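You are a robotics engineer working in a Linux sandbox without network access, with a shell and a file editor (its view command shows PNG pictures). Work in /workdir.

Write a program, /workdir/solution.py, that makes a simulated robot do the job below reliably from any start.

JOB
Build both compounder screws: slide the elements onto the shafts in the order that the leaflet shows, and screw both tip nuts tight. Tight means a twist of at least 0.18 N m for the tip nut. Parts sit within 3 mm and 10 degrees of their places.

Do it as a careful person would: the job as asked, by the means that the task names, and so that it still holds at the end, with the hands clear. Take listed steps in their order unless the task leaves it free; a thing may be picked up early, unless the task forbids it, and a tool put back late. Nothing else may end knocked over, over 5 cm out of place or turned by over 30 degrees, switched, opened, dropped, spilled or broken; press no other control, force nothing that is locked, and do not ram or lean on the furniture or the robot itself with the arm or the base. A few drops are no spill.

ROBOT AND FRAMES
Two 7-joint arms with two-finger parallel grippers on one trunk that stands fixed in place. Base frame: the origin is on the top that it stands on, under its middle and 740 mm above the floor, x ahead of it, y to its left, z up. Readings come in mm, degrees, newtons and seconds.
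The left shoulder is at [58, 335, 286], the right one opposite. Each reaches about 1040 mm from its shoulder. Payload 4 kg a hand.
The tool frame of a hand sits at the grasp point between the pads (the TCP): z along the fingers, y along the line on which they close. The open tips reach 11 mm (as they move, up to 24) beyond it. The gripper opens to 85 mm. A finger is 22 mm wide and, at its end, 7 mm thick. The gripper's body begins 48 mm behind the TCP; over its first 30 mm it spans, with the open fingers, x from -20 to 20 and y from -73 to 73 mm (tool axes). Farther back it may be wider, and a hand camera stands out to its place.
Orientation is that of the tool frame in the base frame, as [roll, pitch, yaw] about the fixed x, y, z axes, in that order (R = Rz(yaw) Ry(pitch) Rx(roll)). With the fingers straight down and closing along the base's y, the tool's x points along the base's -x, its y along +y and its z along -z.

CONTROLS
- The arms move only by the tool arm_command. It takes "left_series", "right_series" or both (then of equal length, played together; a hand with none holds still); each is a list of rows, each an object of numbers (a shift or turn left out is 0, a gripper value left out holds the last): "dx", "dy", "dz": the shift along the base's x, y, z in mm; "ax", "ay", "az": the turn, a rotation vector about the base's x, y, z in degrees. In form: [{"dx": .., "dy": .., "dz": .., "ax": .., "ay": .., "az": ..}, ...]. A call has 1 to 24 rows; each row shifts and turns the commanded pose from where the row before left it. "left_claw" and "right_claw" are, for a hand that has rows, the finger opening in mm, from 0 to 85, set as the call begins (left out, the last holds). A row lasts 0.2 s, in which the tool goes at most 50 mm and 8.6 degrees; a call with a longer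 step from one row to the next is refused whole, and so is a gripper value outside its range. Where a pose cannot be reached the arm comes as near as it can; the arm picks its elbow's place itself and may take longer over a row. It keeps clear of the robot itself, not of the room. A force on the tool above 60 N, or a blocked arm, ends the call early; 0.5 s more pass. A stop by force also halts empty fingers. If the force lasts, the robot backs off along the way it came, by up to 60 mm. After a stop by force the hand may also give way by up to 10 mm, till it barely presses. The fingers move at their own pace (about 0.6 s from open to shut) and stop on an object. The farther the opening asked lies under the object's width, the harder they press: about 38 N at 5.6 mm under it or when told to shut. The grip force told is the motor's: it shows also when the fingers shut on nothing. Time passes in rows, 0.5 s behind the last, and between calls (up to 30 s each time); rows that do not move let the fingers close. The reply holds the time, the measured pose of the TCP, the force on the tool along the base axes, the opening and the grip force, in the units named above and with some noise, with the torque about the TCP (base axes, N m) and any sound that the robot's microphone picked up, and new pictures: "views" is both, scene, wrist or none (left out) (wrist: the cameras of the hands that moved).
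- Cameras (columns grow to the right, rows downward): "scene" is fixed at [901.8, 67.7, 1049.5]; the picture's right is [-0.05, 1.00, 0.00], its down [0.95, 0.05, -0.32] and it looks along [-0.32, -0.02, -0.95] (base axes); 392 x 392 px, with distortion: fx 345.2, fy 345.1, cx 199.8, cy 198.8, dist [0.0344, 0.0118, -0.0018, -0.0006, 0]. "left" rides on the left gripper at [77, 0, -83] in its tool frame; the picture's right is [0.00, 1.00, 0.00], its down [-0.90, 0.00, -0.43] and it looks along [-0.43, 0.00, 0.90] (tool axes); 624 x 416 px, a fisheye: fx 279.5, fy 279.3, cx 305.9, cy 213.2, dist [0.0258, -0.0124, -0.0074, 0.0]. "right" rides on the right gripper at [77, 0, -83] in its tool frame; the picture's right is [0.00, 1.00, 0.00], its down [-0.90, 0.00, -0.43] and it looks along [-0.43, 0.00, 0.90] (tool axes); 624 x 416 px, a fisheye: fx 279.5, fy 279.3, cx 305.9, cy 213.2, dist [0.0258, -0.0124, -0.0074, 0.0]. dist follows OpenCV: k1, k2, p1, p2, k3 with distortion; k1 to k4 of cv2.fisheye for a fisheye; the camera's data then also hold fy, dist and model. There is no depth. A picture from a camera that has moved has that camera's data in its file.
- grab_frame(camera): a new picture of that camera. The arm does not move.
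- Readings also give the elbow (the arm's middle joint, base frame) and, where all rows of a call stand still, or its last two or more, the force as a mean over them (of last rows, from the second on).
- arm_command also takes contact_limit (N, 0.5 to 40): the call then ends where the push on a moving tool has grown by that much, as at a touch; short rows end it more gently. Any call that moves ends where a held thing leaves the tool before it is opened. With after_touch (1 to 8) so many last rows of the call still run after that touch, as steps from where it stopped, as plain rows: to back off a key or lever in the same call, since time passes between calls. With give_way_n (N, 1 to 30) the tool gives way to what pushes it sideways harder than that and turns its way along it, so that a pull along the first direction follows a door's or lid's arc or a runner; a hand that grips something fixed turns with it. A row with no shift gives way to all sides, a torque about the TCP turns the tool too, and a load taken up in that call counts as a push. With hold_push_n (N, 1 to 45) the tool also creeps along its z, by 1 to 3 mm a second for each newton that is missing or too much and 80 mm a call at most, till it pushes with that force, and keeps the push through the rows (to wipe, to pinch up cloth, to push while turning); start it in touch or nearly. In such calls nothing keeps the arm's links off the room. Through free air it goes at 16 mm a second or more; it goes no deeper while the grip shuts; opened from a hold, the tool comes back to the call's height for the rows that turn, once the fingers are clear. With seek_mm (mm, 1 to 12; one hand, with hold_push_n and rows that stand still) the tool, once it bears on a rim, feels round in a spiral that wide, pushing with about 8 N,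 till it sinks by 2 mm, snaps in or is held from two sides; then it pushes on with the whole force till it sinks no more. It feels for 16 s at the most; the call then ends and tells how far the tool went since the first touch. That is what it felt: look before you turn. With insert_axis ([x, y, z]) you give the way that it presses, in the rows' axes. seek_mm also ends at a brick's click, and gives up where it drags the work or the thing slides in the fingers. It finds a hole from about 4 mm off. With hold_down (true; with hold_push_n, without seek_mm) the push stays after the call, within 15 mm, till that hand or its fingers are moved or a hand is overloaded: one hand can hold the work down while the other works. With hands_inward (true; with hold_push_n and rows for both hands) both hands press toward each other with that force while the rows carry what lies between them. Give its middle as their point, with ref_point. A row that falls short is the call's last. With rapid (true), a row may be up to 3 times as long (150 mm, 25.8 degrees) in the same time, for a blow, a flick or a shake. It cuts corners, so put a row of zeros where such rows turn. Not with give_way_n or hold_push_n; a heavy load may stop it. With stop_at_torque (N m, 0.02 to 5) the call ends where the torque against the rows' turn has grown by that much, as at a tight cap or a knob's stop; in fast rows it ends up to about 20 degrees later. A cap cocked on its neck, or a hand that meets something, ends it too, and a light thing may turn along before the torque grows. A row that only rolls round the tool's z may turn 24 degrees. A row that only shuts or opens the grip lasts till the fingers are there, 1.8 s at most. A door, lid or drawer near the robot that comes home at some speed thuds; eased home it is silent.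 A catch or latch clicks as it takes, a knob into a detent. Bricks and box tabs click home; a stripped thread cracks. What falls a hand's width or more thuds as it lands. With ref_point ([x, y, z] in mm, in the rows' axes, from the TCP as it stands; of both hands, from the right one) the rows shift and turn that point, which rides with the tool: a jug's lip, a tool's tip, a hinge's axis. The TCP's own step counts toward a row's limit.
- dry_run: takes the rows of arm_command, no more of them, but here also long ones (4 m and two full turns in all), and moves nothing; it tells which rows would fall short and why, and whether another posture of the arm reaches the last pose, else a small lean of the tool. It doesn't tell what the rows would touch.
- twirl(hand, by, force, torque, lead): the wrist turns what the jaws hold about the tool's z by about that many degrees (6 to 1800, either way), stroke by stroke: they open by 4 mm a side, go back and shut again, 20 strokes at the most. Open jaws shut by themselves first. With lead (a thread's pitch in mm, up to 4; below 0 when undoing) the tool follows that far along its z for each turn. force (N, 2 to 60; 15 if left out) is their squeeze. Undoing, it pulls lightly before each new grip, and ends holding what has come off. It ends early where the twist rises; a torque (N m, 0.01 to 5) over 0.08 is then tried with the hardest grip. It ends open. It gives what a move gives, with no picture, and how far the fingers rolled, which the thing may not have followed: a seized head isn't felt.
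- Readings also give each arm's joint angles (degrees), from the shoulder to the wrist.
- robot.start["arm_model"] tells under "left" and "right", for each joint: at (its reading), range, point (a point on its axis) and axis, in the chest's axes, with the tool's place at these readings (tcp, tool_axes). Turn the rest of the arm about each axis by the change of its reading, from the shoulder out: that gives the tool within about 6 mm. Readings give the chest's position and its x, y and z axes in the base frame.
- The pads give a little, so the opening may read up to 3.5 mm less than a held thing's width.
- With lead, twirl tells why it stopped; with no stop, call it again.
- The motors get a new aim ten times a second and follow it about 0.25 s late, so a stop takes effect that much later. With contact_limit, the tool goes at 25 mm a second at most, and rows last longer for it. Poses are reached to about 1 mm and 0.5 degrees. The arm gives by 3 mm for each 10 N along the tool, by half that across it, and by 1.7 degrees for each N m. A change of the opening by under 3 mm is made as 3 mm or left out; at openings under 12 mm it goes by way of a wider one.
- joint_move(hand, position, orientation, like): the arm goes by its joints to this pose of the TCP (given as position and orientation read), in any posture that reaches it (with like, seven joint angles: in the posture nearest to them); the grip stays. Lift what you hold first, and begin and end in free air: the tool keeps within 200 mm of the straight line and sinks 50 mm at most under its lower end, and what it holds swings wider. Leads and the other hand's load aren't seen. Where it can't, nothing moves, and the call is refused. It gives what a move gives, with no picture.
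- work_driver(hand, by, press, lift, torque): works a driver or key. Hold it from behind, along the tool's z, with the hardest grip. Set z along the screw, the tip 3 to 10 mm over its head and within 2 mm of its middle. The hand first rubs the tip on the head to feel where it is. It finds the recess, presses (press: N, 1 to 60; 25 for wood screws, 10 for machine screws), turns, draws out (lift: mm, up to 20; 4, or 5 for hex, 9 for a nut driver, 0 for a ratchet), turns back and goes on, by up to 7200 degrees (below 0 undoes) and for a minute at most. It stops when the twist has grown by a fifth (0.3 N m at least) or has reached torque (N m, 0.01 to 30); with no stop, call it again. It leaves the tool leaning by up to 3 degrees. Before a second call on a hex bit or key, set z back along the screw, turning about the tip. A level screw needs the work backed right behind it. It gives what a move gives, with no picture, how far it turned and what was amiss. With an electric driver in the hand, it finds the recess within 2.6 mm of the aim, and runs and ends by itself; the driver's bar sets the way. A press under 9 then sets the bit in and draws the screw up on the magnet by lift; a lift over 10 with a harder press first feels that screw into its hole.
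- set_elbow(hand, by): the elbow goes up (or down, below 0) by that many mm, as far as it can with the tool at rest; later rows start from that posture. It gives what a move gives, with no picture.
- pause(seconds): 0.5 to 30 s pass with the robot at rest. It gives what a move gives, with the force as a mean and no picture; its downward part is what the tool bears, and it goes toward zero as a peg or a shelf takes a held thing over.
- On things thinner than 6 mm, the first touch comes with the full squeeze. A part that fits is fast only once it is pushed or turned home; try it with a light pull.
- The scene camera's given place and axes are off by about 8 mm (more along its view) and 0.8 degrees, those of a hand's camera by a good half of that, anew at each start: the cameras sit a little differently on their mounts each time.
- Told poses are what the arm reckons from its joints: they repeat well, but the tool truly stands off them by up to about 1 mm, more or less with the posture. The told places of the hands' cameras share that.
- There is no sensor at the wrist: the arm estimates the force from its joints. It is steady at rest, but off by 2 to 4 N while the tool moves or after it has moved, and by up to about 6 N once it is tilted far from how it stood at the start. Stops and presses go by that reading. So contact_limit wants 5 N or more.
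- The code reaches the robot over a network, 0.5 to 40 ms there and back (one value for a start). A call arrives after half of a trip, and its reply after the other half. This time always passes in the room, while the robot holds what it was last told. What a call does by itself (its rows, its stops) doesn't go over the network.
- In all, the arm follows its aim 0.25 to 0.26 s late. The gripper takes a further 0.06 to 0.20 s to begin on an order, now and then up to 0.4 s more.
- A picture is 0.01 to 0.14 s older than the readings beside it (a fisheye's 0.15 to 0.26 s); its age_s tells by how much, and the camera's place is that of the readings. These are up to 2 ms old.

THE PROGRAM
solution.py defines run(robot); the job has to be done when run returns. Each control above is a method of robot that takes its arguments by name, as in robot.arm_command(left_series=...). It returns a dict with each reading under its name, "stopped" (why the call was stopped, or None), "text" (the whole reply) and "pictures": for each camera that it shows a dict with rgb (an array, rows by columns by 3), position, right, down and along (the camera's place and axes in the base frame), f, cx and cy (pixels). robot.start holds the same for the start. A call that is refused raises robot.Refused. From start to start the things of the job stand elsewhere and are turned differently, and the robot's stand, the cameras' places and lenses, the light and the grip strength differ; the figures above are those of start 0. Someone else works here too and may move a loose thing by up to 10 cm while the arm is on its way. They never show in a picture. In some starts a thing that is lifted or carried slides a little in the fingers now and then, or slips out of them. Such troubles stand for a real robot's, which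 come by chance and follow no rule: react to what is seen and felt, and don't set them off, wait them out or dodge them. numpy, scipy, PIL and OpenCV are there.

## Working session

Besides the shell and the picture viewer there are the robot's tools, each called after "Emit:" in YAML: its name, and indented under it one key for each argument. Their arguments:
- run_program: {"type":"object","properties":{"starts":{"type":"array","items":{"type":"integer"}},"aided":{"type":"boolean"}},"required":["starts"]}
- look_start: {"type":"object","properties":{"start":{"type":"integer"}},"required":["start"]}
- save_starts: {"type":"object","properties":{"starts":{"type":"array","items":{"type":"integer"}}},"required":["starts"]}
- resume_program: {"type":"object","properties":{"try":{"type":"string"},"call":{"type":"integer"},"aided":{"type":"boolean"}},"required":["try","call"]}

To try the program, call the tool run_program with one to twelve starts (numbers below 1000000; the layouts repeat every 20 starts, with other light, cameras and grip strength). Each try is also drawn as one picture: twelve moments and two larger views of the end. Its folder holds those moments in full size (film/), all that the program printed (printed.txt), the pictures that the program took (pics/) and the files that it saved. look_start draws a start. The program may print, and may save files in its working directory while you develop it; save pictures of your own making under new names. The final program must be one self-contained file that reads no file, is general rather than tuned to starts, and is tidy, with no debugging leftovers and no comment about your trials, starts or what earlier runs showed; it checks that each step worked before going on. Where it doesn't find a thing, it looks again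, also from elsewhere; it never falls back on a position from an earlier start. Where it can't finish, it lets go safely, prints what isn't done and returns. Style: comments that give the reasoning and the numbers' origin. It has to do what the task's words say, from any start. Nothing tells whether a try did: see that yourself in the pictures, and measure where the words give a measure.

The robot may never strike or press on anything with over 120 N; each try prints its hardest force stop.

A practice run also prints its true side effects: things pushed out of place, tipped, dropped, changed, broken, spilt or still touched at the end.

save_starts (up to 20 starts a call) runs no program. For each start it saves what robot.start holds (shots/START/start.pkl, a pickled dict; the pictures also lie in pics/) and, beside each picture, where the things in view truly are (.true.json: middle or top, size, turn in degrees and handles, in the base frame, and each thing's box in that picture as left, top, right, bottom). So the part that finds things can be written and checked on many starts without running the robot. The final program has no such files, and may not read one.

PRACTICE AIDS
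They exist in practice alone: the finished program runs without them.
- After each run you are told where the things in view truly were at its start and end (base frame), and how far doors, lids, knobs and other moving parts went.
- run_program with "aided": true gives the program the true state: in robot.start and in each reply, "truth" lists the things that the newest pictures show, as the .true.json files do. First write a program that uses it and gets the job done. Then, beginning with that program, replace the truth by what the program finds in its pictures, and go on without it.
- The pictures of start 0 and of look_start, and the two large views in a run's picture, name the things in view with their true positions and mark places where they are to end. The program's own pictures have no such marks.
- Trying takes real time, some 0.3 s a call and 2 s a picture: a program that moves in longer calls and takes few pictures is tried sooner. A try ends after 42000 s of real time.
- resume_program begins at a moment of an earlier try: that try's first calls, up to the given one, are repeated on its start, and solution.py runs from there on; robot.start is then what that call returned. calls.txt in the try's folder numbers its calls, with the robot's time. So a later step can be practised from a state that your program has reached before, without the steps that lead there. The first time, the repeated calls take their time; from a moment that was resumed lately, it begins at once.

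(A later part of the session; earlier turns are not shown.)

View /tmp/ends_030_031.png

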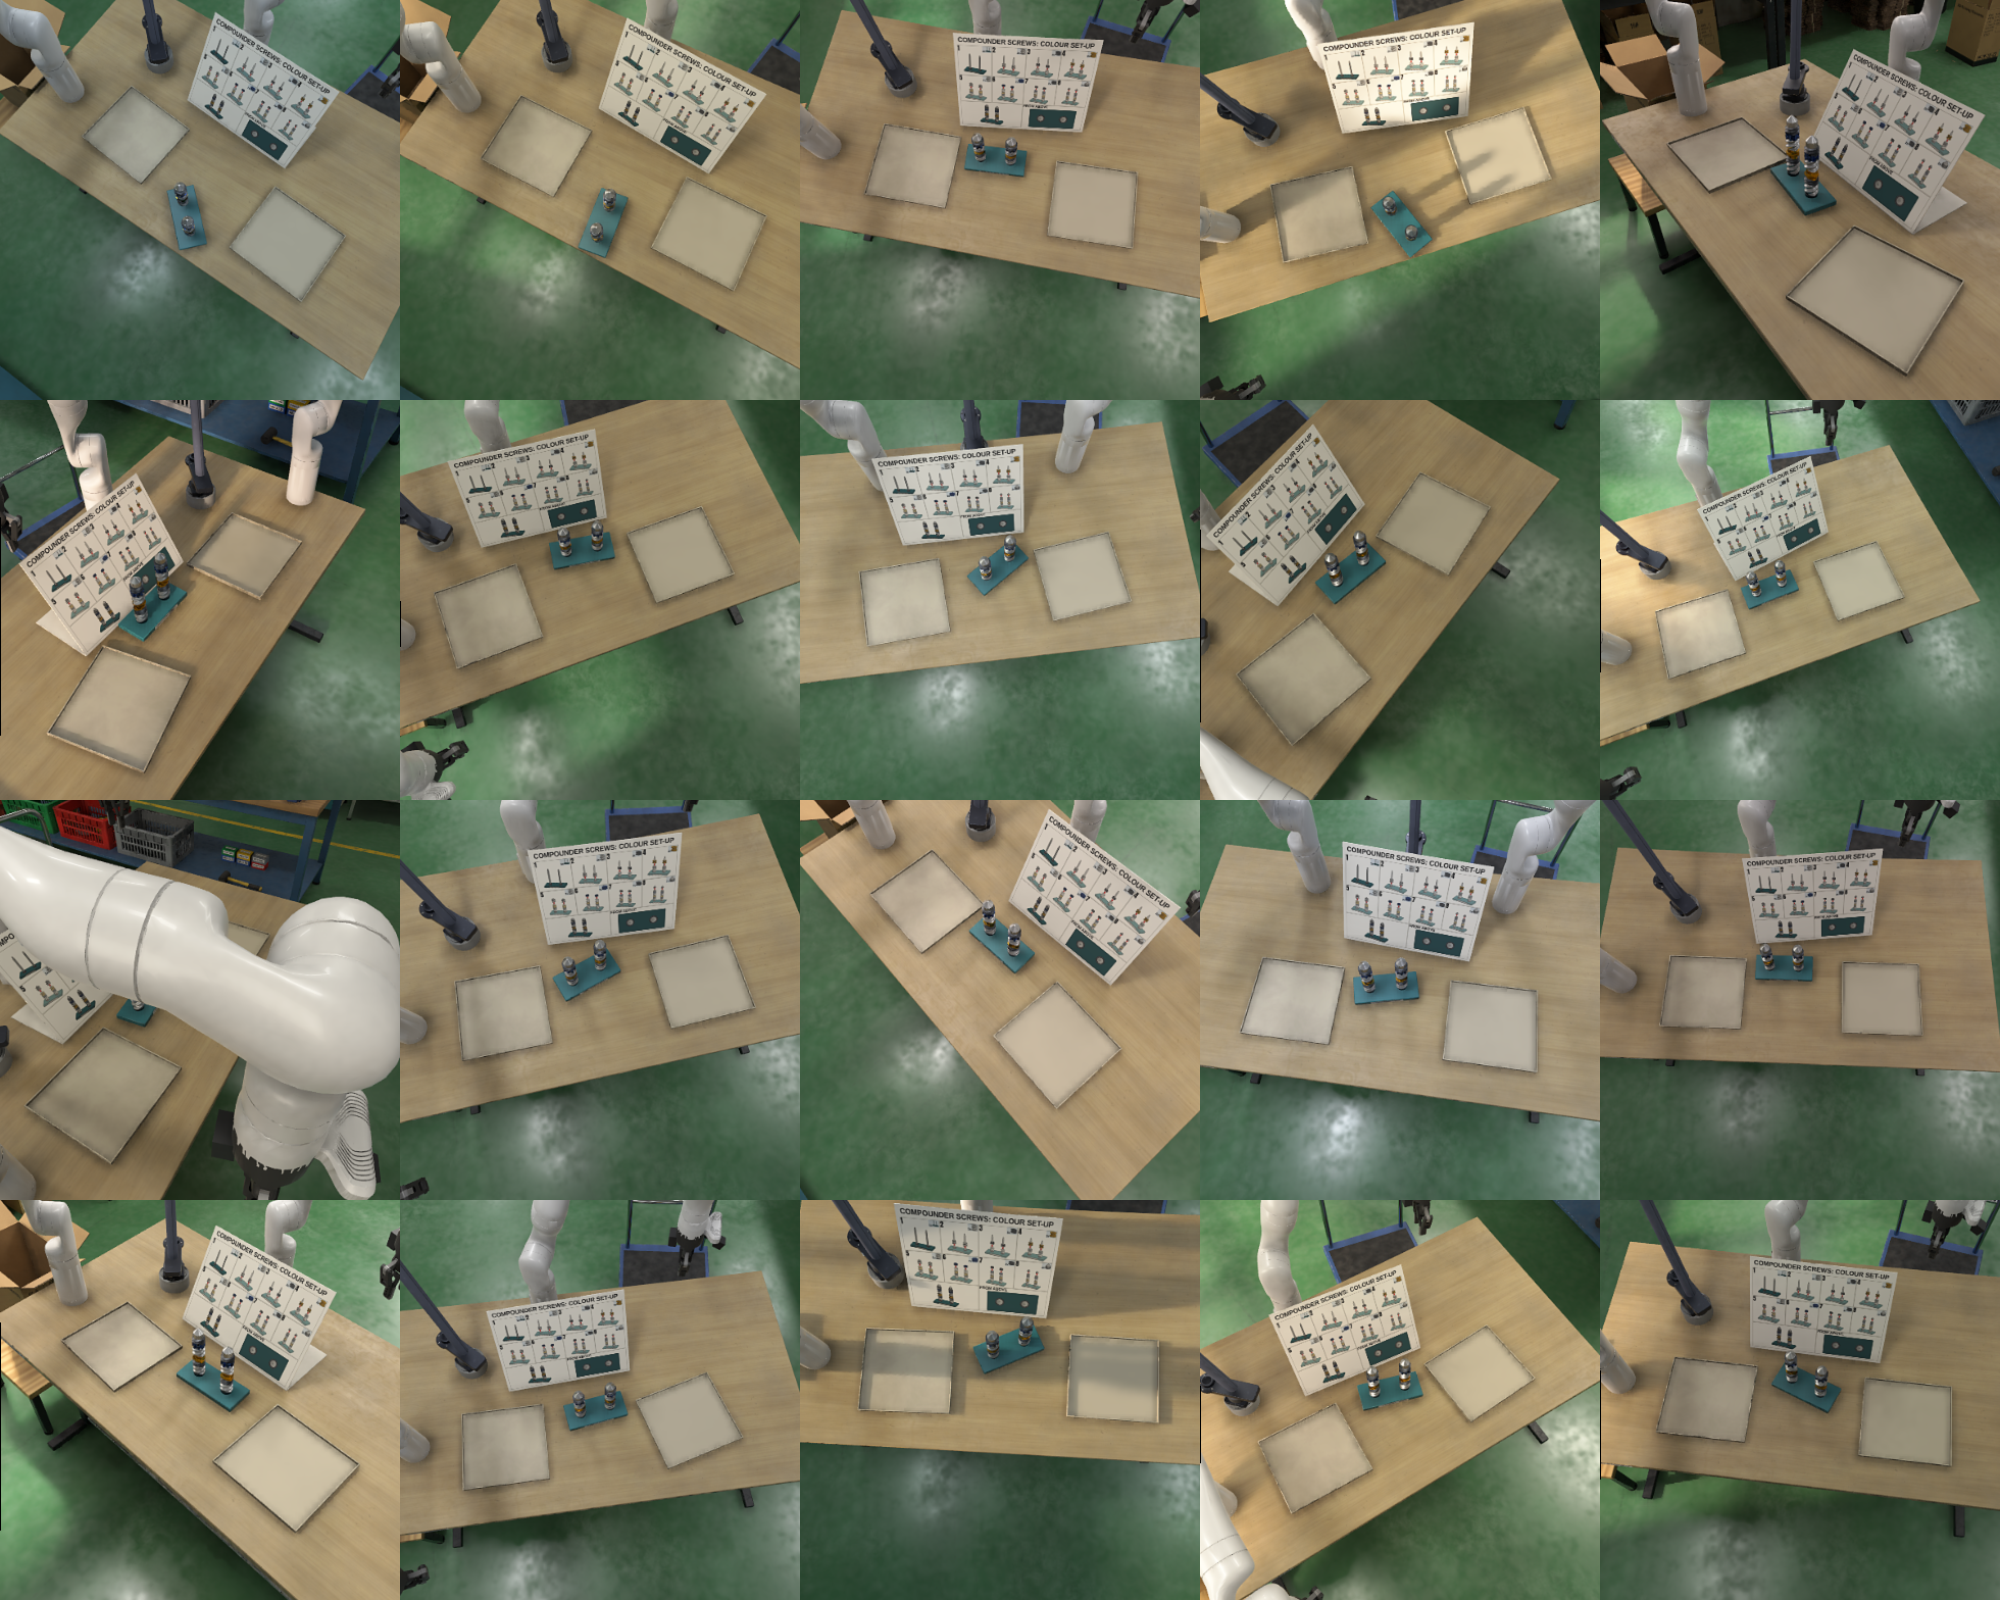

